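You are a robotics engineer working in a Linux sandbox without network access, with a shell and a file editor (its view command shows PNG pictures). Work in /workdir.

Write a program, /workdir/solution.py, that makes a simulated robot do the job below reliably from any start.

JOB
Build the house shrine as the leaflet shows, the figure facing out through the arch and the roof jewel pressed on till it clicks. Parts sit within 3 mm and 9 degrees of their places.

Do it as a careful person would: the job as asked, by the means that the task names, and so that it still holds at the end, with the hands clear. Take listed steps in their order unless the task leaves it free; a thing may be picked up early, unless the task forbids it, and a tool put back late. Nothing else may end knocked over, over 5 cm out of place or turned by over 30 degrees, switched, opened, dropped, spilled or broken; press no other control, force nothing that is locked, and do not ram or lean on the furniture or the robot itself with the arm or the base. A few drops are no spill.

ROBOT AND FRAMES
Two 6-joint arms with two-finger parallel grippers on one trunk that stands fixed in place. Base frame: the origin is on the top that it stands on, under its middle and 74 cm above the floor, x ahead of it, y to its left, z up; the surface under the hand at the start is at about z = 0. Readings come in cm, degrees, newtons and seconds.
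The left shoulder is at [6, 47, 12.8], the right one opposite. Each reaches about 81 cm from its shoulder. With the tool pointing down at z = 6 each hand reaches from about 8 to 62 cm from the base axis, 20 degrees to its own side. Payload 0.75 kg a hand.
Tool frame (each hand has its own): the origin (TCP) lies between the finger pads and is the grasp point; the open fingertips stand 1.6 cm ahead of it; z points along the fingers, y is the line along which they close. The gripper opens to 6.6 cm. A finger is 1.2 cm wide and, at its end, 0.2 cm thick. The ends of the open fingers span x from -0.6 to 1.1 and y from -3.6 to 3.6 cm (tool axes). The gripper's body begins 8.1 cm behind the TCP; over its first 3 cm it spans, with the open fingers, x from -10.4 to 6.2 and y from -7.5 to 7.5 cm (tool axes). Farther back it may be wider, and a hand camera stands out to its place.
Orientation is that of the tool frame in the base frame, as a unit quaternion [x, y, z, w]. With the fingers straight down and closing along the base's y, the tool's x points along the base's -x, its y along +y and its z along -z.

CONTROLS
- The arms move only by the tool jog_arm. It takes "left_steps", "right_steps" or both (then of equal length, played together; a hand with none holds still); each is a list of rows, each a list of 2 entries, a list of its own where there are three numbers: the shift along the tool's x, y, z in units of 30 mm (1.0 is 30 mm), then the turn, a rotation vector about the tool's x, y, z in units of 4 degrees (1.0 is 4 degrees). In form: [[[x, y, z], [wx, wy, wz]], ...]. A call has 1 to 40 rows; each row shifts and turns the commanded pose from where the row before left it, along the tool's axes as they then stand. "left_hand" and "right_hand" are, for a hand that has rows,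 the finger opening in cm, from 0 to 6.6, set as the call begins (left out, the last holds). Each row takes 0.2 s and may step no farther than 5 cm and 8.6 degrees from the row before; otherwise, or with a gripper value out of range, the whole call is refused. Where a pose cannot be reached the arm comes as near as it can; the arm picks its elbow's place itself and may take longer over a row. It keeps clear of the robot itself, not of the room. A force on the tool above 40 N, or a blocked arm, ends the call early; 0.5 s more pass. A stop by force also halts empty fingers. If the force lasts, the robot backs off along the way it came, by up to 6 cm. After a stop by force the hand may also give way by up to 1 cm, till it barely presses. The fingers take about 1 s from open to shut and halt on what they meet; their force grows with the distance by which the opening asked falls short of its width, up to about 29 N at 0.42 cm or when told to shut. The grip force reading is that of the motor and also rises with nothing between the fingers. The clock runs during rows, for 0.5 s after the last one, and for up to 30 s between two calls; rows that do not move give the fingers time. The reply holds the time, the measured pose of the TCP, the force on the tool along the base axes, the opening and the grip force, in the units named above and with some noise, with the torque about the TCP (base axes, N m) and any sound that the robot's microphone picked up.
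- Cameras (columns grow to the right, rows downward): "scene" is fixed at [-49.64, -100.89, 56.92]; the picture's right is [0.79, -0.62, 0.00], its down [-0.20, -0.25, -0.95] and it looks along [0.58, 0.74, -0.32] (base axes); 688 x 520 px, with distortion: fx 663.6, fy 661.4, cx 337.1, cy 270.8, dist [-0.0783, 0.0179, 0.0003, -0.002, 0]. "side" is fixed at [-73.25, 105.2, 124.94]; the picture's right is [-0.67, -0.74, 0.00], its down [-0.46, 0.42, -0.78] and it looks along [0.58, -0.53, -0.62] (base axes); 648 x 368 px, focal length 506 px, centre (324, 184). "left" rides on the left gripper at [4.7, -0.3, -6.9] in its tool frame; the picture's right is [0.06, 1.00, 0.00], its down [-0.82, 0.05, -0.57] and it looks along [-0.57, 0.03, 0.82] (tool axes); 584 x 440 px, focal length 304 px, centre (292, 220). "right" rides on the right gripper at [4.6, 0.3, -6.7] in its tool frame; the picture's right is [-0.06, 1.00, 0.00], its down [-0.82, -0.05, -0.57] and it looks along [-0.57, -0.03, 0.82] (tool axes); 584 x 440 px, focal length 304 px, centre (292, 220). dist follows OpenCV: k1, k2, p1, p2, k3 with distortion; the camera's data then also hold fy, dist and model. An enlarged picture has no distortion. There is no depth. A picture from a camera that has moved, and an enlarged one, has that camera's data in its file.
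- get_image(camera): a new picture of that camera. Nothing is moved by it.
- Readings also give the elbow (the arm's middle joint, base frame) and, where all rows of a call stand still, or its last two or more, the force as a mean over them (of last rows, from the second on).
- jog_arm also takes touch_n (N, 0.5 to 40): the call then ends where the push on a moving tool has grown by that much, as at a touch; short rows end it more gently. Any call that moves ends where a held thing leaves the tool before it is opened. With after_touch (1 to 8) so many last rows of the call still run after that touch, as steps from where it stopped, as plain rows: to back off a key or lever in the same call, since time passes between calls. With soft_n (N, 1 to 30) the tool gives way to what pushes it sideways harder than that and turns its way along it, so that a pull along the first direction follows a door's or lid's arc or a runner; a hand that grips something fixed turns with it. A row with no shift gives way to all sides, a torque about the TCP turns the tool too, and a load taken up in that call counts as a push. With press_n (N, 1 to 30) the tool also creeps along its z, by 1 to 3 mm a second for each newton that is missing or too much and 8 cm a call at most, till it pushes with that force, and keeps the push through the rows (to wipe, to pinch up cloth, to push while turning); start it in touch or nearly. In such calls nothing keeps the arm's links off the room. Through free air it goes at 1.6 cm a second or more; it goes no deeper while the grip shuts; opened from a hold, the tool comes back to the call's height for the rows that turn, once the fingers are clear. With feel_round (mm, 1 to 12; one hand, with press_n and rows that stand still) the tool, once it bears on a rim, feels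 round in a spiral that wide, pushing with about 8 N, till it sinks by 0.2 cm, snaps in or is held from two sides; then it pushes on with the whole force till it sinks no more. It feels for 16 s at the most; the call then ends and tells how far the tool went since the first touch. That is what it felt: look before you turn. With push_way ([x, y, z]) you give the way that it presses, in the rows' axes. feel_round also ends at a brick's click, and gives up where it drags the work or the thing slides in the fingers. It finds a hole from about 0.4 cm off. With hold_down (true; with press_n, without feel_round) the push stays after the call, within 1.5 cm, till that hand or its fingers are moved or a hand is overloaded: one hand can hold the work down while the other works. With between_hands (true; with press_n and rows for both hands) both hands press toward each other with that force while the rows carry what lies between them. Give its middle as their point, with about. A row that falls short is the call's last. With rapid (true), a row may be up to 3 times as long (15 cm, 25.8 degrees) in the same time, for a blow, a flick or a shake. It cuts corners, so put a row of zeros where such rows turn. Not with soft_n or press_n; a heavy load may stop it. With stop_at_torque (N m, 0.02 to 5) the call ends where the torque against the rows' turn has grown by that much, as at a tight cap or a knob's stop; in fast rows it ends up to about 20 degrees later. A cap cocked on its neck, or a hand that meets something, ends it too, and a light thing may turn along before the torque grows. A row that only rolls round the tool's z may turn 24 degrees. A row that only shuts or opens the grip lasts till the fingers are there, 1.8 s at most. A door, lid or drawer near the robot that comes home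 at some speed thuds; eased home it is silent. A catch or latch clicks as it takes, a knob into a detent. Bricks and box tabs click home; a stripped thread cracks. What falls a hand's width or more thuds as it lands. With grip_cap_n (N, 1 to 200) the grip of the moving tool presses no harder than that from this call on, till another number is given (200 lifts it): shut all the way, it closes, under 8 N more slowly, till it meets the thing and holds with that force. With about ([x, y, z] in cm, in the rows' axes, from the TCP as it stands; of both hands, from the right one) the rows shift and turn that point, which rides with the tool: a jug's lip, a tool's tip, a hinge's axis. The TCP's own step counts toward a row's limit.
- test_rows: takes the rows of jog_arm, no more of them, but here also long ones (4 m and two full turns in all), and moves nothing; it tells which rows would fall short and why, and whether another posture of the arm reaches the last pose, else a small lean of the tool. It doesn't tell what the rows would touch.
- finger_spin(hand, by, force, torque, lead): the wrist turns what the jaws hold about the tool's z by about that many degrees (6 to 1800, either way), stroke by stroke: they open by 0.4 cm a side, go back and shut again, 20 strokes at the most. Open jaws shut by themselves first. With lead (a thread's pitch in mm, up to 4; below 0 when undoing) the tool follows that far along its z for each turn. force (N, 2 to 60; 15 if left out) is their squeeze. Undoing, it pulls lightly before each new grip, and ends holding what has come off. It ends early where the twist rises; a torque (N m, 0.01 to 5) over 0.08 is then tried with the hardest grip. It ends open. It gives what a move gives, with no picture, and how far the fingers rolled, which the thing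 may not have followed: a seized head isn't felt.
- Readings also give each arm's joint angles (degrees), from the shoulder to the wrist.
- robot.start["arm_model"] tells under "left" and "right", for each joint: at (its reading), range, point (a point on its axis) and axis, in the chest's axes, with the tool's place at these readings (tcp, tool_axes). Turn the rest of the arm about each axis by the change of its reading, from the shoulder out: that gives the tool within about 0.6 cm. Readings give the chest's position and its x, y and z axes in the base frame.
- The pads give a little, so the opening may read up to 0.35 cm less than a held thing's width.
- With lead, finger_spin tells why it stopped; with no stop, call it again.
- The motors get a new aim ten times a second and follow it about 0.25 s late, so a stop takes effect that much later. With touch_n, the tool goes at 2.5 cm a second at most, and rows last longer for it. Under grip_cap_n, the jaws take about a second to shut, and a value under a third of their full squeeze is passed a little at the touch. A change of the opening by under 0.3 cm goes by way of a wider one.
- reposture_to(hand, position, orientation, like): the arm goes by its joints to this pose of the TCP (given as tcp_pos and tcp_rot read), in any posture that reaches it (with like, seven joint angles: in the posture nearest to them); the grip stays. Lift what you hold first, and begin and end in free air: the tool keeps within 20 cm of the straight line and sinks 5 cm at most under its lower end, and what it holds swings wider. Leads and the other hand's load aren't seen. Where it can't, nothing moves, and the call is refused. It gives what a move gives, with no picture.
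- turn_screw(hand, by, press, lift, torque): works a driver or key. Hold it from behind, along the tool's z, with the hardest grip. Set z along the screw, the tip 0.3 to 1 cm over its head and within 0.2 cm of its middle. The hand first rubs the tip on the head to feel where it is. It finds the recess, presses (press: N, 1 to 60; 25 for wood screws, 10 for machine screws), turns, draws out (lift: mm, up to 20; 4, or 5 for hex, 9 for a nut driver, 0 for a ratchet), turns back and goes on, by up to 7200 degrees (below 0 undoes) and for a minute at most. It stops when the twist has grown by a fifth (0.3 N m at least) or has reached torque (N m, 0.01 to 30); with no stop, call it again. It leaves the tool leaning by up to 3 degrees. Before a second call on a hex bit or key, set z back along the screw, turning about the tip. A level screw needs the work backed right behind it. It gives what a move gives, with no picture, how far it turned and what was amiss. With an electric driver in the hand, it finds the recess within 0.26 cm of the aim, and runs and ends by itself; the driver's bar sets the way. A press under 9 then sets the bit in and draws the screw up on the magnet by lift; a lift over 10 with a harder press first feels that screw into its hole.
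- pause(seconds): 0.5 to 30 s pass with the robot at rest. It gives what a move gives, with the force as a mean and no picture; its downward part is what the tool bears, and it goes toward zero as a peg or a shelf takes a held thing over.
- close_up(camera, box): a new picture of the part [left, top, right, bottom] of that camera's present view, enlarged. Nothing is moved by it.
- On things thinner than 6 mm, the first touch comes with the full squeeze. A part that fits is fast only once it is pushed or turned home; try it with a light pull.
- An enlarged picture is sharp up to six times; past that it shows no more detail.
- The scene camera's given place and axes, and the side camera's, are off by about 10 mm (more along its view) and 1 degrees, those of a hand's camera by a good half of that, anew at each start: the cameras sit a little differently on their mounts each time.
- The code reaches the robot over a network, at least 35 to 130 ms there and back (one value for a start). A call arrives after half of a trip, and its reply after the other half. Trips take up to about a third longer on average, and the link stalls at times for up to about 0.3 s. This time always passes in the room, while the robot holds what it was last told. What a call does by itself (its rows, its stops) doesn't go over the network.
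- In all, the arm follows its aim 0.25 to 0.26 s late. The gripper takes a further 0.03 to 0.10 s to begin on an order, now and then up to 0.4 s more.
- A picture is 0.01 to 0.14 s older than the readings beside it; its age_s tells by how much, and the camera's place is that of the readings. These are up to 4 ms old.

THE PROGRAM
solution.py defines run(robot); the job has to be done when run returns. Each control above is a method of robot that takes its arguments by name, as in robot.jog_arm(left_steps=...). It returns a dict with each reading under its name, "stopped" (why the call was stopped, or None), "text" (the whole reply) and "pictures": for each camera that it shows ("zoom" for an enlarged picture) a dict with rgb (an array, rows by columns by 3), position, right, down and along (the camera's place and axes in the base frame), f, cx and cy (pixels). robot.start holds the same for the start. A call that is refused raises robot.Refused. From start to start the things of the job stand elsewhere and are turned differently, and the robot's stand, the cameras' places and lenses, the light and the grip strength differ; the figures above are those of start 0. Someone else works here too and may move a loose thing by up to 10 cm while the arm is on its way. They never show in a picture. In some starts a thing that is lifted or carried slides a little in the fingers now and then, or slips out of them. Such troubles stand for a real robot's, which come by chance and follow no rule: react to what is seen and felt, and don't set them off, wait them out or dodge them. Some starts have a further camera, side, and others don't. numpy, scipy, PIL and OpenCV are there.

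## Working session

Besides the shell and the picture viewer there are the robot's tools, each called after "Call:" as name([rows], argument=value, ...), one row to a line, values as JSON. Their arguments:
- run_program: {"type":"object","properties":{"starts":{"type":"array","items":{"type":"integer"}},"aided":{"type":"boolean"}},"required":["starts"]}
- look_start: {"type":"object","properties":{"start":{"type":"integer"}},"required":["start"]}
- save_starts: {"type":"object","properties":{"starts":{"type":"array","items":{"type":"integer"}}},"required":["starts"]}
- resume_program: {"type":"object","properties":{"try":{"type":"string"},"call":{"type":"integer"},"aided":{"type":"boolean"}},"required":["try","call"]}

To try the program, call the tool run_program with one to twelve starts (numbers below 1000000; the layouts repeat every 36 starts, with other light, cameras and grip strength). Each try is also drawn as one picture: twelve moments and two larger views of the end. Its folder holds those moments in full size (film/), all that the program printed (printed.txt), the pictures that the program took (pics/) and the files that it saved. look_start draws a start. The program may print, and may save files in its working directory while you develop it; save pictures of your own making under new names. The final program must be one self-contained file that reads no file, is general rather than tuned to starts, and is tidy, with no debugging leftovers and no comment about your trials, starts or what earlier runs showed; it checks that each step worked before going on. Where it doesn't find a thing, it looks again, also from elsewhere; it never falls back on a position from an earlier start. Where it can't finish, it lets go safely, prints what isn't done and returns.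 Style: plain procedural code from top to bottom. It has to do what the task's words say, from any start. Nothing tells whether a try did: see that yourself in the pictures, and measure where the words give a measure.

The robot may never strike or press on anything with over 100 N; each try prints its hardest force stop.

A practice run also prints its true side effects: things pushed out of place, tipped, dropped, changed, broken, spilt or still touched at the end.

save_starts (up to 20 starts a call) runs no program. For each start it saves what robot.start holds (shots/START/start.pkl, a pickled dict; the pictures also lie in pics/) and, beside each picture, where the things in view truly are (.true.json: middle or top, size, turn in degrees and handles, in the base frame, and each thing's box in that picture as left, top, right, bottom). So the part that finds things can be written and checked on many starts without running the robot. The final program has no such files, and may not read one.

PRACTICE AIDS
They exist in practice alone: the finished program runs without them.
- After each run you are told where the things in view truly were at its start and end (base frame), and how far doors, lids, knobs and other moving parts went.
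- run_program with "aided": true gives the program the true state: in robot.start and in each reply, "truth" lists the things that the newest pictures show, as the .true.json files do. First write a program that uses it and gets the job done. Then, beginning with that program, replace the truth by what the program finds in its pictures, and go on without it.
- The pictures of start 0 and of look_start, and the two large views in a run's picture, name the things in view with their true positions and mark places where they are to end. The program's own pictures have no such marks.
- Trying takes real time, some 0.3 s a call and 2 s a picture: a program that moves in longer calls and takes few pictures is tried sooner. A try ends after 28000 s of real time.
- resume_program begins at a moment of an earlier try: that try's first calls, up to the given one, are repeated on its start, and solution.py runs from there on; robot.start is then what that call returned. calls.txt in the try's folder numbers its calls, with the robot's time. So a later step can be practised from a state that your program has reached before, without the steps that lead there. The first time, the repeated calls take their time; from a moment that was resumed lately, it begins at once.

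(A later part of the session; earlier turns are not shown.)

```bash
cd /workdir && cat src/a_geom.py src/b_kin.py src/e_arm.py
```

```text
import re
from collections import namedtuple
from itertools import product

import cv2
import numpy as np
from scipy.linalg import block_diag
from scipy.sparse.csgraph import dijkstra
from scipy.spatial import ConvexHull
from scipy.spatial.distance import cdist
from scipy.spatial.transform import Rotation


# ---------------------------------------------------------------- poses (4x4, cm)

def pose(p=(0, 0, 0), R=None):
    T = np.eye(4)
    T[:3, 3] = p
    if R is not None:
        T[:3, :3] = R
    return T


def rot(axis, degrees):
    return Rotation.from_euler(axis, degrees, degrees=True).as_matrix()


def from_vec(v):
    return cv2.Rodrigues(np.asarray(v, float))[0]


def to_vec(R):
    return Rotation.from_matrix(R).as_rotvec()


def flat(x, y, z=0.0, yaw=0.0):
    return pose((x, y, z), rot('z', yaw))


def inv(T):
    return pose(-T[:3, :3].T @ T[:3, 3], T[:3, :3].T)


def apply(T, points):
    return np.asarray(points, float) @ T[:3, :3].T + T[:3, 3]


def nudge(T, step):
    """The pose shifted by step[:3] and turned about its origin by step[3:] (outer axes)."""
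    return pose(T[:3, 3] + step[:3], from_vec(step[3:]) @ T[:3, :3])


def moved(T, shift):
    return pose(shift) @ T


def raised(T, height):
    return moved(T, (0, 0, height))


def between(A, B):
    """The step that nudges A onto B."""
    return np.r_[B[:3, 3] - A[:3, 3], to_vec(B[:3, :3] @ A[:3, :3].T)]


def yaw_of(T):
    return np.degrees(np.arctan2(T[1, 0] - T[0, 1], T[0, 0] + T[1, 1]))


def level(T):
    return flat(T[0, 3], T[1, 3], 0, yaw_of(T))


def lean_of(T):
    return np.degrees(np.arccos(np.clip(T[2, 2], -1, 1)))


def wrap(degrees, period=360.0):
    return (degrees + period / 2) % period - period / 2


def unit(v):
    v = np.asarray(v, float)
    return v / (np.linalg.norm(v, axis=-1, keepdims=True) + 1e-12)


def norm(v):
    return float(np.linalg.norm(v))


# ---------------------------------------------------------------- convex solids

def solid(points, stuff, creases=True):
    """A convex piece of one material: its planes, and its edges with the faces beside them."""
    points = np.asarray(points, float)
    hull = ConvexHull(points)
    planes, face = np.unique(np.round(hull.equations, 5) + 0.0, axis=0, return_inverse=True)
    face = face.ravel()
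    edges = []
    for i, triangle in enumerate(hull.simplices):
        for k, j in enumerate(hull.neighbors[i]):
            if i < j and planes[face[i], :3] @ planes[face[j], :3] < 0.9999:
                edges.append((triangle[(k + 1) % 3], triangle[(k + 2) % 3], face[i], face[j]))
    edges = np.array(edges)
    bend = np.sum(planes[edges[:, 2], :3] * planes[edges[:, 3], :3], axis=1)
    return dict(points=points, planes=planes, edges=edges, stuff=stuff, sharp=(bend < 0.6) & creases, round=False)


def stack(levels, stuff, x=0.0, y=0.0, creases=True):
    """A rectangular piece from its (half width, half depth, height) levels."""
    return solid([(x + i * a, y + j * b, z) for a, b, z in levels for i in (-1, 1) for j in (-1, 1)], stuff, creases)


def box(a, b, z0, z1, stuff, x=0.0, y=0.0, creases=True):
    return stack([(a, b, z0), (a, b, z1)], stuff, x, y, creases)


def turned(profile, stuff, x=0.0, y=0.0, squash=1.0, creases=False):
    """A round piece from its (radius, height) profile."""
    angles = np.arange(24) * np.pi / 12
    points = [(x + r * np.cos(a), y + squash * r * np.sin(a), z) for r, z in profile for a in angles]
    return dict(solid(points, stuff, creases), round=(x, y, squash) == (0, 0, 1))


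def sheet(outline, half, stuff, creases=True):
    """A plate in the x-z plane from the right half of its outline."""
    return solid([(i * x, j * half, z) for x, z in outline for i in (-1, 1) for j in (-1, 1)], stuff, creases)


def joined(parts):
    """One model from several, each with its pose."""
    return [dict(piece, points=apply(T, piece['points']), planes=piece['planes'] @ inv(T), round=False) for model, T in parts for piece in model]


# ---------------------------------------------------------------- arm kinematics (degrees)

SIDE = dict(left=1.0, right=-1.0)
SHOULDER = {h: np.array([6.0, 47.0 * s, 12.8]) for h, s in SIDE.items()}
UPPER, CRANK, FORE, HAND = 30.0, 5.955, 30.0, 19.98
JOINTS = [0, 1, 3, 4, 5, 6]
LOWEST = np.array([-170, -95, 26, -170, 12, -171.0])
HIGHEST = np.array([170, 66, 165, 170, 122, 171.0])


def turn_y(a):
    c, s = np.cos(a), np.sin(a)
    return np.array([[c, 0, s], [0, 1, 0], [-s, 0, c]])


def turn_z(a):
    c, s = np.cos(a), np.sin(a)
    return np.array([[c, -s, 0], [s, c, 0], [0, 0, 1]])


def chain(h, q):
    """The tool's pose, and each joint's axis and a point on it."""
    a, sign = np.radians(q), -SIDE[h]
    R0 = turn_z(sign * a[0])
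    R1 = R0 @ turn_y(a[1])
    R2 = R1 @ turn_y(a[2])
    R3 = R2 @ turn_z(sign * a[3])
    R4 = R3 @ turn_y(a[4])
    elbow = SHOULDER[h] + R1 @ (CRANK, 0, UPPER)
    wrist = elbow + R2[:, 2] * FORE
    axes = np.array([sign * R0[:, 2], R0[:, 1], R0[:, 1], sign * R2[:, 2], R3[:, 1], sign * R4[:, 2]])
    points = np.array([SHOULDER[h], SHOULDER[h], elbow, wrist, wrist, wrist])
    return pose(wrist + R4[:, 2] * HAND, R4 @ turn_z(sign * a[5])), axes, points


def forward(h, q):
    return chain(h, q)[0]


def jacobian(h, q):
    """The tool's shift (cm) and turn (radians) for one degree of each joint."""
    T, axes, points = chain(h, q)
    return np.radians(np.vstack([np.cross(axes, T[:3, 3] - points).T, axes.T]))


def inverse(h, T):
    """Joint angles for a tool pose, or for an array of them; the elbow comes out straight where a pose is too far."""
    x, y, z = np.moveaxis(T[..., :3, 3] - HAND * T[..., :3, 2] - SHOULDER[h], -1, 0)
    upper, crank, sign = np.hypot(UPPER, CRANK), np.arctan2(CRANK, UPPER), -SIDE[h]
    bend = np.arccos(np.clip((x * x + y * y + z * z - upper ** 2 - FORE ** 2) / (2 * upper * FORE), -1, 1))
    lift = np.arctan2(np.hypot(x, y), z) - np.arctan2(FORE * np.sin(bend), upper + FORE * np.cos(bend))
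    waist, (a, b, c) = np.arctan2(y, x), np.moveaxis(T[..., :3, :3], (-2, -1), (0, 1))
    a, b = np.cos(waist) * a + np.sin(waist) * b, np.cos(waist) * b - np.sin(waist) * a
    a, c = np.cos(lift + bend) * a - np.sin(lift + bend) * c, np.sin(lift + bend) * a + np.cos(lift + bend) * c
    return np.degrees(np.stack([sign * waist, lift - crank, bend + crank, sign * np.arctan2(b[2], a[2]),
                                np.arccos(np.clip(c[2], -1, 1)), sign * np.arctan2(c[1], -c[0])], -1))


def slack(q):
    """Degrees to the nearest end of the joint ranges that the program uses."""
    return np.minimum(q - LOWEST, HIGHEST - q).min(-1)


def aim(yaw, tilt=0.0):
    """Fingers down, the camera facing yaw; tilt swings the fingertips that way."""
    return turn_z(np.radians(yaw)) @ turn_y(np.radians(180.0 - tilt))


# ---------------------------------------------------------------- moving the arms and taking pictures

NOMINAL = {h: SHOULDER[h].copy() for h in SIDE}
BAND = np.array([0.15, 0.7, 0.3, 0.12, 0.2, 0.12])  # degrees by which friction makes each joint lag
WIDE = 6.6
DETAIL = 30.0  # pixels to a cm in enlarged pictures
ARM = {h: dict(offset=np.zeros(6), skew=np.eye(4), held=None, white=None) for h in SIDE}
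LINK = dict(robot=None, reply=None, clicked=False)


class Trouble(Exception):
    """A step did not go as planned."""


def other(h):
    return 'right' if h == 'left' else 'left'


def read_pose(reply, h):
    return pose(reply[h + '_tcp_pos'], Rotation.from_quat(reply[h + '_tcp_rot']).as_matrix())


def listen(reply):
    """Note whether the jewel's catch was last heard to take, or to let go."""
    for sound in re.findall('click|snap|pop', ' '.join(re.findall('heard:.*', reply.get('text', '')))):
        LINK['clicked'] = sound != 'pop' and 'roof' in STORED['base']
    return reply


def take_in(reply):
    LINK['reply'] = listen(reply)
    for h, arm in ARM.items():
        arm['q'] = inverse(h, moved(read_pose(reply, h), SHOULDER[h] - NOMINAL[h])) + arm['offset']
        arm['gap'] = reply[h + '_finger_gap']
        arm['tool'] = forward(h, arm['q'])


def connect(robot):
    LINK['robot'] = robot
    take_in(robot.start)
    for h, arm in ARM.items():
        picture = robot.start['pictures'][h]
        axes = Rotation.from_matrix(np.c_[picture['right'], picture['down'], picture['along']]).as_matrix()
        arm['mount'] = inv(arm['tool']) @ pose(picture['position'], axes)
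        arm['lens'] = dict(f=picture['f'], c=np.array([picture['cx'], picture['cy']]), size=np.array(picture['rgb'].shape[1::-1]))
        arm['command'] = arm['q'].copy()


def play(h, commands, rest=2, **options):
    """Play joint commands as rows, then rest for some rows."""
    arm, path = ARM[h], [ARM[h]['command']]
    for q in commands:
        step = between(forward(h, path[-1]), forward(h, q))
        path += list(np.linspace(path[-1], q, 2 + int(max(norm(step[:3]) / 4.6, np.degrees(norm(step[3:])) / 7.9)))[1:])
    poses = [forward(h, q - arm['offset']) for q in path]
    steps = [inv(a) @ b for a, b in zip(poses, poses[1:])] + [np.eye(4)] * rest
    rows = [[(s[:3, 3] / 3).tolist(), (np.degrees(to_vec(s[:3, :3])) / 4).tolist()] for s in steps]
    for first in range(0, len(rows), 40):
        take_in(LINK['robot'].jog_arm(**{h + '_steps': rows[first:first + 40]}, **options))
        arm['command'] = arm['q'].copy() if LINK['reply']['stopped'] else path[min(first + 40, len(path) - 1)]
        if LINK['reply']['stopped']:
            raise Trouble('the %s arm was stopped: %s' % (h, LINK['reply']['stopped']))


def led(h, path):
    """Commands for a path that run ahead of it by each joint's friction."""
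    arm = ARM[h]
    lead, commands = np.clip(arm['command'] - arm['q'], -BAND, BAND), []
    for a, b in zip([arm['q']] + list(path), path):
        lead = np.clip(lead + 4 * (b - a), -BAND, BAND)
        commands.append(b + lead)
    return commands


def paced(h, path, pace):
    """The rows of a path of joint angles, speeding up and slowing down gently; pace is the share of full speed."""
    path = np.array(path)
    fine = np.concatenate([np.linspace(a, b, 2 + int(np.abs(b - a).max() / 3))[:-1] for a, b in zip(path, path[1:])] + [path[-1:]])
    poses = [forward(h, q) for q in fine]
    steps = np.array([between(a, b) for a, b in zip(poses, poses[1:])])
    cost = np.max([np.linalg.norm(steps[:, :3], axis=1) / 4.0, np.degrees(np.linalg.norm(steps[:, 3:], axis=1)) / 7.2,
                   np.abs(np.diff(fine, axis=0)).max(1) / 9], axis=0) / pace
    along = np.r_[0, np.cumsum(cost)]
    count = int(np.ceil(along[-1])) + 2
    speed = np.minimum(np.minimum(np.arange(1, count + 1), np.arange(count, 0, -1)) / 3, 1)
    at = np.cumsum(speed) / speed.sum() * along[-1]
    return list(np.array([np.interp(at, along, joint) for joint in fine.T]).T)


def follow(h, legs, rest=2, pace=1.0):
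    """Run through legs of joint angles in free air, one after another. Where the arm comes to rest corrects the account of its command."""
    arm, rows = ARM[h], []
    for leg in legs:
        rows += paced(h, [rows[-1] if rows else arm['q']] + list(leg), pace)
    play(h, led(h, rows) + rows[-1:] * 2, max(rest - 1, 0))
    arm['command'] = arm['command'] + 0.35 * (arm['q'] - arm['command'])


def straight(h, A, B):
    """Joint angles along the straight way from one tool pose to another."""
    step = between(A, B)
    count = 1 + int(max(norm(step[:3]), np.degrees(norm(step[3:])) / 3))
    return [inverse(h, nudge(A, step * (i + 1) / count)) for i in range(count)]


def set_gap(h, gap, rest=4):
    play(h, [], rest, **{h + '_hand': float(gap)})


def whiteness(image):
    """The colour of the grey table."""
    a = image[::3, ::3].reshape(-1, 3).astype(np.float32)
    grey = (np.ptp(a, axis=1) < 0.3 * a.mean(1)) & (a.mean(1) > 70) & (a.mean(1) < 200)
    return np.median(a[grey], axis=0) if grey.sum() > 500 else np.float32(COLOURS['table'])


def camera(h, q=None):
    arm = ARM[h]
    return dict(arm['lens'], T=(arm['tool'] if q is None else forward(h, q)) @ arm['mount'])


def look(h, points=None):
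    """A picture of the hand's camera, enlarged round the points if there are any."""
    arm, picture = ARM[h], None
    if points is not None:
        size, far = arm['lens']['size'], norm(np.mean(points, axis=0) - camera(h)['T'][:3, 3])
        uv = np.clip(project(camera(h), points), 0, size)
        half = size * max(np.max((np.ptp(uv, axis=0) + 16) / size), arm['lens']['f'] / (DETAIL * far), 0.2) / 2
        if half[0] < 0.46 * size[0]:
            middle = np.clip((uv.min(0) + uv.max(0)) / 2, half, size - half)
            box_ = [int(round(v)) for v in np.r_[middle - half, middle + half]]
            picture = listen(LINK['robot'].close_up(camera=h, box=box_))['pictures']['zoom']
    if picture is None:
        picture = listen(LINK['robot'].get_image(camera=h))['pictures'][h]
    image = picture['rgb']
    return dict(camera(h), f=picture['f'], c=np.array([picture['cx'], picture['cy']]), img=image, layers={}, arm=h,
                read=arm['q'] - arm['offset'], gap=arm['gap'], hand=[(fingers(arm['gap']), arm['tool'])], partner=ARM[other(h)]['q'].copy(),
                white=whiteness(image) if arm['white'] is None else arm['white'])
```

```bash
cd /workdir && cat src/d_models.py src/f_plan.py
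```

```text
# ---------------------------------------------------------------- shapes of the gripper and of the kit

def fingers(gap, whole=True):
    """The fingers in the tool frame; their tapered ends alone, or with the part next to the camera."""
    pieces = []
    for s in (-1, 1):
        ends = [(x, s * (gap / 2 + y), 1.6) for x in (-0.223, 0.77) for y in (0.0, 0.165)]
        ends += [(x, s * (gap / 2 + y), -3.0) for x in (-1.787, 1.721) for y in (0.412, 2.075)]
        pieces.append(solid(ends, 'black', False))
        if whole:
            roots = [(x, s * (gap / 2 + y), z) for x0, x1, y0, y1, z in
                     ((-1.8, 1.7, 0.4, 2.1, -2.9), (-2.6, 2.45, 0.45, 2.5, -4.2), (-2.6, 2.45, 0.5, 2.9, -5.6))
                     for x in (x0, x1) for y in (y0, y1)]
            pieces.append(solid(roots, 'black', False))
    return pieces


def pit(a, b, z, x=0.0, y=0.0):
    return box(a, b, z - 0.004, z + 0.004, 'pit', x, y)


def peg(a, top, z0, z1, z2, x=0.0, y=0.0):
    return stack([(a, a, z0), (a, a, z1), (top, top, z2)], 'tan', x, y)


def limb(a, b, radius, stuff):
    """A rod with round ends."""
    ball = unit([(i, j, k) for i in (-1, 0, 1) for j in (-1, 0, 1) for k in (-1, 0, 1) if i or j or k]) * radius
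    return solid(np.r_[ball + a, ball + b], stuff, False)


def eave(i, j):
    """An upturned corner of the roof."""
    points = [(8.2, 8.2, 0.6), (8.2, 8.2, 1.45), (5, 5, 0), (5, 5, 1.65), (8.13, 5, 0), (5, 8.13, 0), (8.13, 5, 0.75), (5, 8.13, 0.75)]
    return solid(np.array(points) * (i, j, 1), 'slate', False)


DECK, PEG = 2.4, 2.7
CORNERS = [(-1, 1), (1, 1), (-1, -1), (1, -1)]
LEAF = [(1.35, 1.27), (2.54, 3.9), (2.78, 6.1), (2.36, 7.9), (1.5, 9.3), (0.07, 11.2)]
PANEL = [(3.7, 0), (3.95, 0.25), (3.95, 11.55), (3.7, 11.8)]
SHAPES = dict(
    base=[box(7.5, 9.8, 0, 1.15, 'black'), box(7.1, 9.4, 1.15, DECK, 'red'), pit(1.03, 0.28, DECK, 0, 5.7), peg(0.47, 0.33, DECK, 3.1, 3.3, 0, PEG)]
    + [pit(0.53, 0.53, DECK, 4.5 * i, 3 + 4.5 * j) for i, j in CORNERS]
    + [turned([(r, DECK - 0.004), (r, DECK + 0.004)], 'pit', x, -6.9) for r, x in ((1.25, -5), (1.35, 0), (1.25, 5))],
    halo=[solid([(i * a * share, j * b, z) for a, z in LEAF for share, b in ((1, 0.15), (0.55, 0.21)) for i, j in CORNERS], 'gold', False),
          box(1.28, 0.32, 1, 1.27, 'gold'), stack([(0.88, 0.13, 0), (0.98, 0.23, 0.1), (0.98, 0.23, 1)], 'gold')],
    lotus=[turned([(1.8, 0), (1.8, 0.3)], 'gold'), turned([(1.8, 0.3), (2.2, 0.84), (2.11, 1.7)], 'gold', creases=True), peg(0.39, 0.27, 1.7, 2.38, 2.6)],
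    figure=[turned(profile, 'robe', squash=0.8) for profile in (
        [(1.6, 0), (1.4, 2)], [(1.4, 2), (1.55, 3.9), (1.43, 5.03), (0.82, 5.66)], [(0.85, 5.6), (0.89, 6.37), (0.68, 7.02), (0.2, 7.43)])]
    + [box(0.14, 0.1, 0.55, 3.3, 'gold', 0, -1.25, False), turned([(0.15, 5.7), (0.44, 6.0), (0.44, 6.57), (0.15, 6.92)], 'tan', 0, -0.53, 0.75)]
    + [limb(a, (1.35 * s, -0.82, 3.36), 0.37, 'robe') for s in (-1, 1) for a in ((1.2 * s, -0.32, 4.7), (0, -1.46, 3.88))],
    post=[box(0.2875, 0.2875, 1, 13, 'red', 0.6125 * i, 0.6125 * j) for i, j in CORNERS]
    + [box(0.5, 0.5, 1, 13, 'red'), peg(0.35, 0.15, 13, 13.55, 14), peg(0.48, 0.36, 1, 0.25, 0)],
    plain=[sheet(PANEL, 0.25, 'brown')], lattice=[sheet(PANEL, 0.25, 'tan')],
    arch=[solid([(s * x, y, z) for x, z in PANEL + [(2.75, 0), (2.75, 11.8)] for y in (-0.25, 0.25)], 'gold') for s in (-1, 1)]
    + [box(2.75, 0.25, 0, 0.85, 'gold'), box(2.75, 0.25, 10.3, 11.8, 'gold')],
    bowl=[turned([(1.19, 0), (1.29, 0.1), (1.29, 0.8)], 'brown'), turned([(1.46, 2.796), (1.46, 2.804)], 'black'),
          turned([(1.29, 0.8), (1.9, 1.3), (2.0, 1.7), (2.0, 2.6), (1.91, 2.8)], 'brown')],
    candlestick=[turned([(1.11, 0), (1.19, 0.08), (1.19, 0.87), (0.59, 1.28)], 'brown'), turned([(0.59, 1.28), (0.59, 3.55)], 'brown'),
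                 turned([(0.59, 2.97), (0.78, 3.29), (0.59, 3.55)], 'brown'), turned([(0.59, 3.55), (0.99, 4.09), (0.99, 4.34)], 'brown'),
                 turned([(0.49, 4.34), (0.49, 6.19), (0.1, 6.4)], 'red')],
    lid=[turned([(1.3, 0), (1.4, 0.1), (1.4, 0.62)], 'gold'), turned([(1.9, 0.62), (1.9, 0.89), (1.34, 1.38), (0.62, 1.7)], 'gold'),
         turned([(0.62, 1.7), (0.62, 2.63), (0.29, 2.91)], 'gold')],
    ceiling=[stack([(5.6, 5.6, 0), (6.2, 6.2, 0.6), (6.2, 6.2, 1)], 'red'), peg(1.5, 1.3, 1, 2.15, 2.4)]
    + [pit(0.4, 0.4, z, 4.5 * i, 4.5 * j) for i, j in CORNERS for z in (0, 1)],
    roof=[stack([(a, b, 0), (a, b, 0.72), (min(a, 4.7), min(b, 4.7), 1.8)], 'slate', creases=False) for a, b in ((8.13, 5), (5, 8.13))]
    + [stack([(4.7, 4.7, 1.8), (1.68, 1.68, 3.8)], 'slate', creases=False), box(1.68, 1.68, 3.8, 5.12, 'gold'),
       turned([(0.26, 5.12), (0.26, 5.85), (0.16, 6.0)], 'gold')] + [eave(i, j) for i, j in CORNERS],
    jewel=[turned([(0.8, 0), (0.8, 0.3)], 'gold'), turned([(0.8, 0.3), (1.05, 0.8), (1.14, 1.4), (1.0, 2.0), (0.5, 2.6), (0.07, 3.3)], 'gold')],
    rack=[box(4.63, 10.76, 0, 1.8, 'tan')], holder=[box(9.85, 2.9, 0, 2, 'tan')], leaflet=[box(0.05, 21.07, 0, 30.1, 'paper')])

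# Rough solids for keeping clear: half width, half depth, bottom, top, corner radius.
BLOCKS = dict(
    base=[(7.5, 9.8, 0, DECK, 0)], halo=[(2.75, 0.35, 1, 8.5, 0), (1.4, 0.35, 0, 11.2, 0)], lotus=[(2.2, 2.2, 0, 1.7, 2.2), (0.4, 0.4, 0, 2.6, 0)],
    figure=[(1.7, 1.5, 0, 5.6, 1.2), (0.9, 0.9, 0, 7.4, 0.9)], post=[(0.9, 0.9, 1, 13, 0), (0.4, 0.4, 0, 14, 0)],
    plain=[(3.95, 0.25, 0, 11.8, 0)], lattice=[(3.95, 0.25, 0, 11.8, 0)], arch=[(3.95, 0.25, 0, 11.8, 0)],
    bowl=[(2, 2, 0, 2.8, 2)], candlestick=[(1.2, 1.2, 0, 1.2, 1.2), (1, 1, 0, 4.4, 1), (0.5, 0.5, 0, 6.4, 0.5)],
    lid=[(1.9, 1.9, 0, 1.4, 1.9), (0.65, 0.65, 0, 3, 0.65)], ceiling=[(6.2, 6.2, 0, 1, 0), (1.5, 1.5, 0, 2.4, 0)],
    roof=[(8.2, 8.2, 0, 1.5, 0), (4, 4, 0, 3, 0), (1.7, 1.7, 0, 5.1, 0), (0.3, 0.3, 0, 6, 0.3)], jewel=[(1.15, 1.15, 0, 3.3, 1.15)],
    rack=[(4.7, 10.8, 0, 1.8, 0)], holder=[(9.9, 2.9, 0, 2, 0)], leaflet=[(0.3, 21.2, 0, 30.2, 0)])

# How the parts stand in the rack, in the holder and on the base.
STORED = dict(
    rack={'halo': flat(0, -8.92, 1), 'plain': flat(0, -4.38, 0.6), 'lattice 1': flat(0, 0.03, 0.6), 'arch': flat(0, 4.43, 0.6),
          'lattice 2': flat(0, 8.84, 0.6)},
    holder={'post %d' % (n + 1): flat(5 * n - 7.5, 0, 1) for n in range(4)}, base={})


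# ---------------------------------------------------------------- keeping clear of things

THINGS = {}
ROOM = dict(floor=15.0, wall=52.0)
DICE = np.random.default_rng(1)
FINGER_BALLS = [(x, y, z, r) for xs, y, z, r in (
    ((-0.1, 0.65), 0.13, 1.47, 0.13), ((-0.25, 0.27, 0.75), 0.33, 0.7, 0.26), ((-0.45, 0.75), 0.58, -0.3, 0.42), ((-0.7, 0.8), 0.85, -1.5, 0.6),
    ((-1, 1), 1.25, -3, 0.85), ((-1.5, 1.4), 1.5, -4.7, 1.15), ((-1.3, 1.3), 2.0, -6.8, 1.5)) for x in xs]
BODY_BALLS = [(0, y, -10, 2.3) for y in (-5.6, -2.8, 0, 2.8, 5.6)] + [
    (4.9, 0, -7.8, 1.8), (3.5, 0, -10.5, 2.5), (-4, 0, -12, 2.8), (-7.8, 0, -12.5, 3.4), (0, 0, -13.5, 3.8), (0, 0, -17, 3.4), (0, 0, -20.5, 3.6)]
FIXED_BALLS = np.array([(-max(z - 10, 0) * 0.4, 0, z, 5.5 if z < 13 else 3.5) for z in range(3, 70, 5)]
                       + [(*SHOULDER[h][:2], z, r) for h in SIDE for z, r in ((-4, 12), (5, 7.5))])


def kind_of(name):
    return name.split()[0]


def block_corners(kind):
    return np.array([(i * a, j * b, z) for a, b, z0, z1, _ in BLOCKS[kind] for i, j in CORNERS for z in (z0, z1)])


def frame_points(kind):
    """Points along the edges of a kind's rough solids."""
    points = []
    for a, b, z0, z1, r in BLOCKS[kind]:
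        grid = np.stack(np.meshgrid(*[np.linspace(-1, 1, 2 + int(n / 0.7)) for n in (a, b, (z1 - z0) / 2)]), -1).reshape(-1, 3)
        grid = grid[np.sum(np.abs(grid) == 1, axis=1) > 1]
        across = unit(grid[:, :2]) if r else grid[:, :2]
        points.append(np.c_[across * (a, b), z0 + (grid[:, 2] + 1) * (z1 - z0) / 2])
    return np.concatenate(points)


FRAMES = {kind: frame_points(kind) for kind in BLOCKS}


def hand_balls(gap, held=None):
    """Balls (x, y, z, radius) round the gripper and what it holds, in the tool frame."""
    balls = np.array([(x, s * (gap / 2 + y), z, r) for x, y, z, r in FINGER_BALLS for s in (-1, 1)] + BODY_BALLS)
    if held:
        points = apply(held[1], FRAMES[kind_of(held[0])])
        balls = np.r_[balls, np.c_[points, np.zeros(len(points))]]
    return balls


def arm_balls(h, q, hand):
    """The balls of the hand and of the links, in the base frame."""
    T, _, points = chain(h, q)
    share = np.linspace(0, 1, 7)[:, None]
    upper, fore = points[1] + share * (points[2] - points[1]), points[2] + share[1:-1] * (points[3] - points[2])
    return np.c_[apply(T, hand[:, :3]), hand[:, 3]], np.r_[np.c_[upper, np.full(7, 4.8)], np.c_[fore, (4.2, 4, 3.4, 3.2, 3.2)]]


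def obstacles(h, skip=(), things=None, partner=True):
    """What an arm has to avoid: rounded boxes, and balls."""
    frames, sizes = [pose((0, 0, 50))], [(0, 0, 0, 0)]
    for name, T in (THINGS if things is None else things).items():
        if name not in skip:
            for a, b, z0, z1, r in BLOCKS[kind_of(name)]:
                frames.append(inv(T @ pose((0, 0, (z0 + z1) / 2))))
                sizes.append((a, b, (z1 - z0) / 2, r))
    balls = [FIXED_BALLS]
    if partner:
        mate = ARM[other(h)]
        balls += arm_balls(other(h), mate['q'], hand_balls(mate['gap'], mate['held']))
    return dict(frames=np.array(frames), sizes=np.array(sizes), balls=np.concatenate(balls))


def box_distance(points, space):
    """The distance of each point from the nearest rounded box."""
    local = np.abs(points @ space['frames'][:, :3, :3].transpose(0, 2, 1) + space['frames'][:, None, :3, 3])
    sizes = space['sizes'][:, None]
    side = local[..., :2] - sizes[..., :2] + sizes[..., 3:]
    side = np.linalg.norm(np.maximum(side, 0), axis=2) + np.minimum(side.max(2), 0) - sizes[..., 3]
    up = local[..., 2] - sizes[..., 2]
    return (np.hypot(np.maximum(side, 0), np.maximum(up, 0)) + np.minimum(np.maximum(side, up), 0)).min(0)


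def ball_distance(a, b):
    return (cdist(a[:, :3], b[:, :3]) - a[:, 3:] - b[:, 3]).min()


def clearance(h, q, hand, space):
    """The room left round an arm, and its height over what may stand on the table unseen (cm)."""
    front, links = arm_balls(h, q, hand)
    balls = np.r_[front, links[7:]]
    height = balls[:, 2] - balls[:, 3]
    room = min(np.min(box_distance(balls[:, :3], space) - balls[:, 3]), ball_distance(balls, space['balls']),
               ball_distance(front, links[:9]), np.min(ROOM['wall'] - balls[:, 0] - balls[:, 3]), height[balls[:, 3] > 1].min())
    return np.array([room, np.min(height - np.maximum(ROOM['floor'], np.minimum(np.abs(balls[:, 1]) - 48, 15)))])


def home(h):
    return inverse(h, pose((22, 33 * SIDE[h], 28), aim(-35 * SIDE[h])))


def route(h, goal, margin=2.0):
    """Legs of joint angles that take an arm to the goal with room to spare, or None."""
    arm, space = ARM[h], obstacles(h)
    hand, nodes = hand_balls(arm['gap'], arm['held']), [arm['q'], goal]
    ends = [clearance(h, q, hand, space) - 0.2 for q in nodes]

    def roomy(q):
        need = np.min([room + np.abs(q - end).max() * np.array([0.08, 0.2]) for room, end in zip(ends, nodes)], axis=0)
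        return np.all(clearance(h, q, hand, space) > np.minimum(need, margin))

    def free(i, j):
        count = 2 + int(np.sum(np.abs(nodes[i] - nodes[j]) * (1, 1, 0.8, 0.5, 0.5, 0.2)) / 2.2)
        return all(roomy(q) for q in DICE.permutation(np.linspace(nodes[i], nodes[j], count + 1)[1:-1]))

    known = {}
    for extra in (0, 40, 120, 240, 400):
        for n in range(extra):
            if n % 5 == 4:
                q = home(h) + DICE.normal(0, 15, 6)
            elif n % 3:
                share = np.clip(DICE.uniform(-0.3, 1.3), 0, 1)
                q = nodes[0] + share * (goal - nodes[0]) + DICE.normal((0, -8, -3, 0, 0, 0), (12, 12, 14, 15, 18, 15)) * (0.7 + extra / 200)
            else:
                q = inverse(h, moved(forward(h, nodes[n % 2]), DICE.normal((0, 0, 1), 0.55) * DICE.uniform(2, 14)))
            q = np.clip(q, LOWEST, HIGHEST)
            if roomy(q):
                nodes.append(q)
        scaled = np.array(nodes) * (1, 1, 0.8, 0.6, 0.6, 0.5)
        cost = cdist(scaled, scaled) + 12
        for (i, j), fine in known.items():
            cost[i, j] = cost[j, i] = cost[i, j] if fine else 0
        for _ in range(150):
            total, before = dijkstra(cost, indices=0, return_predecessors=True)
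            if np.isinf(total[1]):
                break
            way = [1]
            while way[0]:
                way.insert(0, before[way[0]])
            for i, j in zip(way, way[1:]):
                if (i, j) not in known:
                    known[i, j] = known[j, i] = free(i, j)
                if not known[i, j]:
                    cost[i, j] = cost[j, i] = 0
                    break
            else:
                return [[nodes[i]] for i in way[1:]]
    return None


def go(h, goal, rest=2, then=()):
    """Take an arm round all obstacles to the goal, and on through further legs."""
    legs = route(h, goal)
    if legs is None:
        raise Trouble('no free way for the %s arm' % h)
    follow(h, legs + list(then), rest, 0.8 if ARM[h]['held'] else 1.0)


def park(h):
    if np.abs(home(h) - ARM[h]['q']).max() > 5:
        go(h, home(h), 0)


def hidden_share(eye, points, space, more_balls):
    """How many of the points a box or a ball hides from the eye."""
    frames, sizes = space['frames'], space['sizes']
    half = sizes[:, None, :3] - sizes[:, None, 3:] * (0.15, 0.15, 0)
    start = points @ frames[:, :3, :3].transpose(0, 2, 1) + frames[:, None, :3, 3]
    way = (eye - points) @ frames[:, :3, :3].transpose(0, 2, 1) + 1e-9
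    near, far = (-np.sign(way) * half - start) / way, (np.sign(way) * half - start) / way
    hidden = ((near.max(2) < far.min(2)) & (near.max(2) > 0.01) & (near.max(2) < 1)).any(0)
    balls, way = np.r_[space['balls'], more_balls], eye - points
    arms = balls[:, None, :3] - points
    t = np.clip(np.sum(arms * way, axis=2) / np.sum(way * way, axis=1), 0, 1)
    return np.mean(hidden | (np.linalg.norm(arms - t[..., None] * way, axis=2) < balls[:, 3:]).any(0))


def vantages(h, points, far=(24, 38), rise=(25, 65), skip=(), unlike=(), spare=None):
    """Joint angles from which the hand's camera sees the points, the best first; unlike holds eyes to differ from."""
    arm, space, sight = ARM[h], obstacles(h), obstacles(h, skip)
    hand, centre, found = hand_balls(arm['gap'], arm['held']), np.mean(points, axis=0), []
    if spare is not None:
        space['balls'] = np.r_[space['balls'], spare]
    for _ in range(2500):
        back = turn_z(DICE.uniform(-np.pi, np.pi)) @ turn_y(-np.radians(DICE.uniform(*rise)))
        R = back @ turn_y(-np.pi / 2) @ turn_z(DICE.uniform(-np.pi, np.pi)) @ turn_z(np.pi / 2) @ turn_y(DICE.uniform(0, 0.4)) @ turn_z(-np.pi / 2)
        eye = centre + back[:, 0] * DICE.uniform(*far)
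        T = pose(eye, R) @ inv(arm['mount'])
        q = inverse(h, T)
        if slack(q) < 2 or abs(q[3]) > 100 or q[0] > 110 or clearance(h, q, hand, space).min() < 2.5:
            continue
        uv = project(camera(h, q), points)
        outside = np.mean(np.any((uv < 10) | (uv > arm['lens']['size'] - 10), axis=1))
        hidden = hidden_share(eye, points, sight, np.c_[apply(T, hand[:28, :3]), hand[:28, 3] * 1.3])
        if hidden + outside > 0.7:
            continue
        alike = max([0] + [(unit(eye - centre) @ unit(e - centre)) ** 2 for e in unlike])
        found.append((5 * (hidden + outside) + 3 * alike + np.abs(q - arm['q']).max() / 100, len(found), q))
        if len(found) == 120:
            break
    return [q for cost, _, q in sorted(found)]


def face(h, points, **wishes):
    """Move a hand to where its camera sees the points, if it can."""
    for q in vantages(h, points, **wishes)[:4]:
        legs = route(h, q)
        if legs:
            follow(h, legs, 3)
            return True
    return False
```

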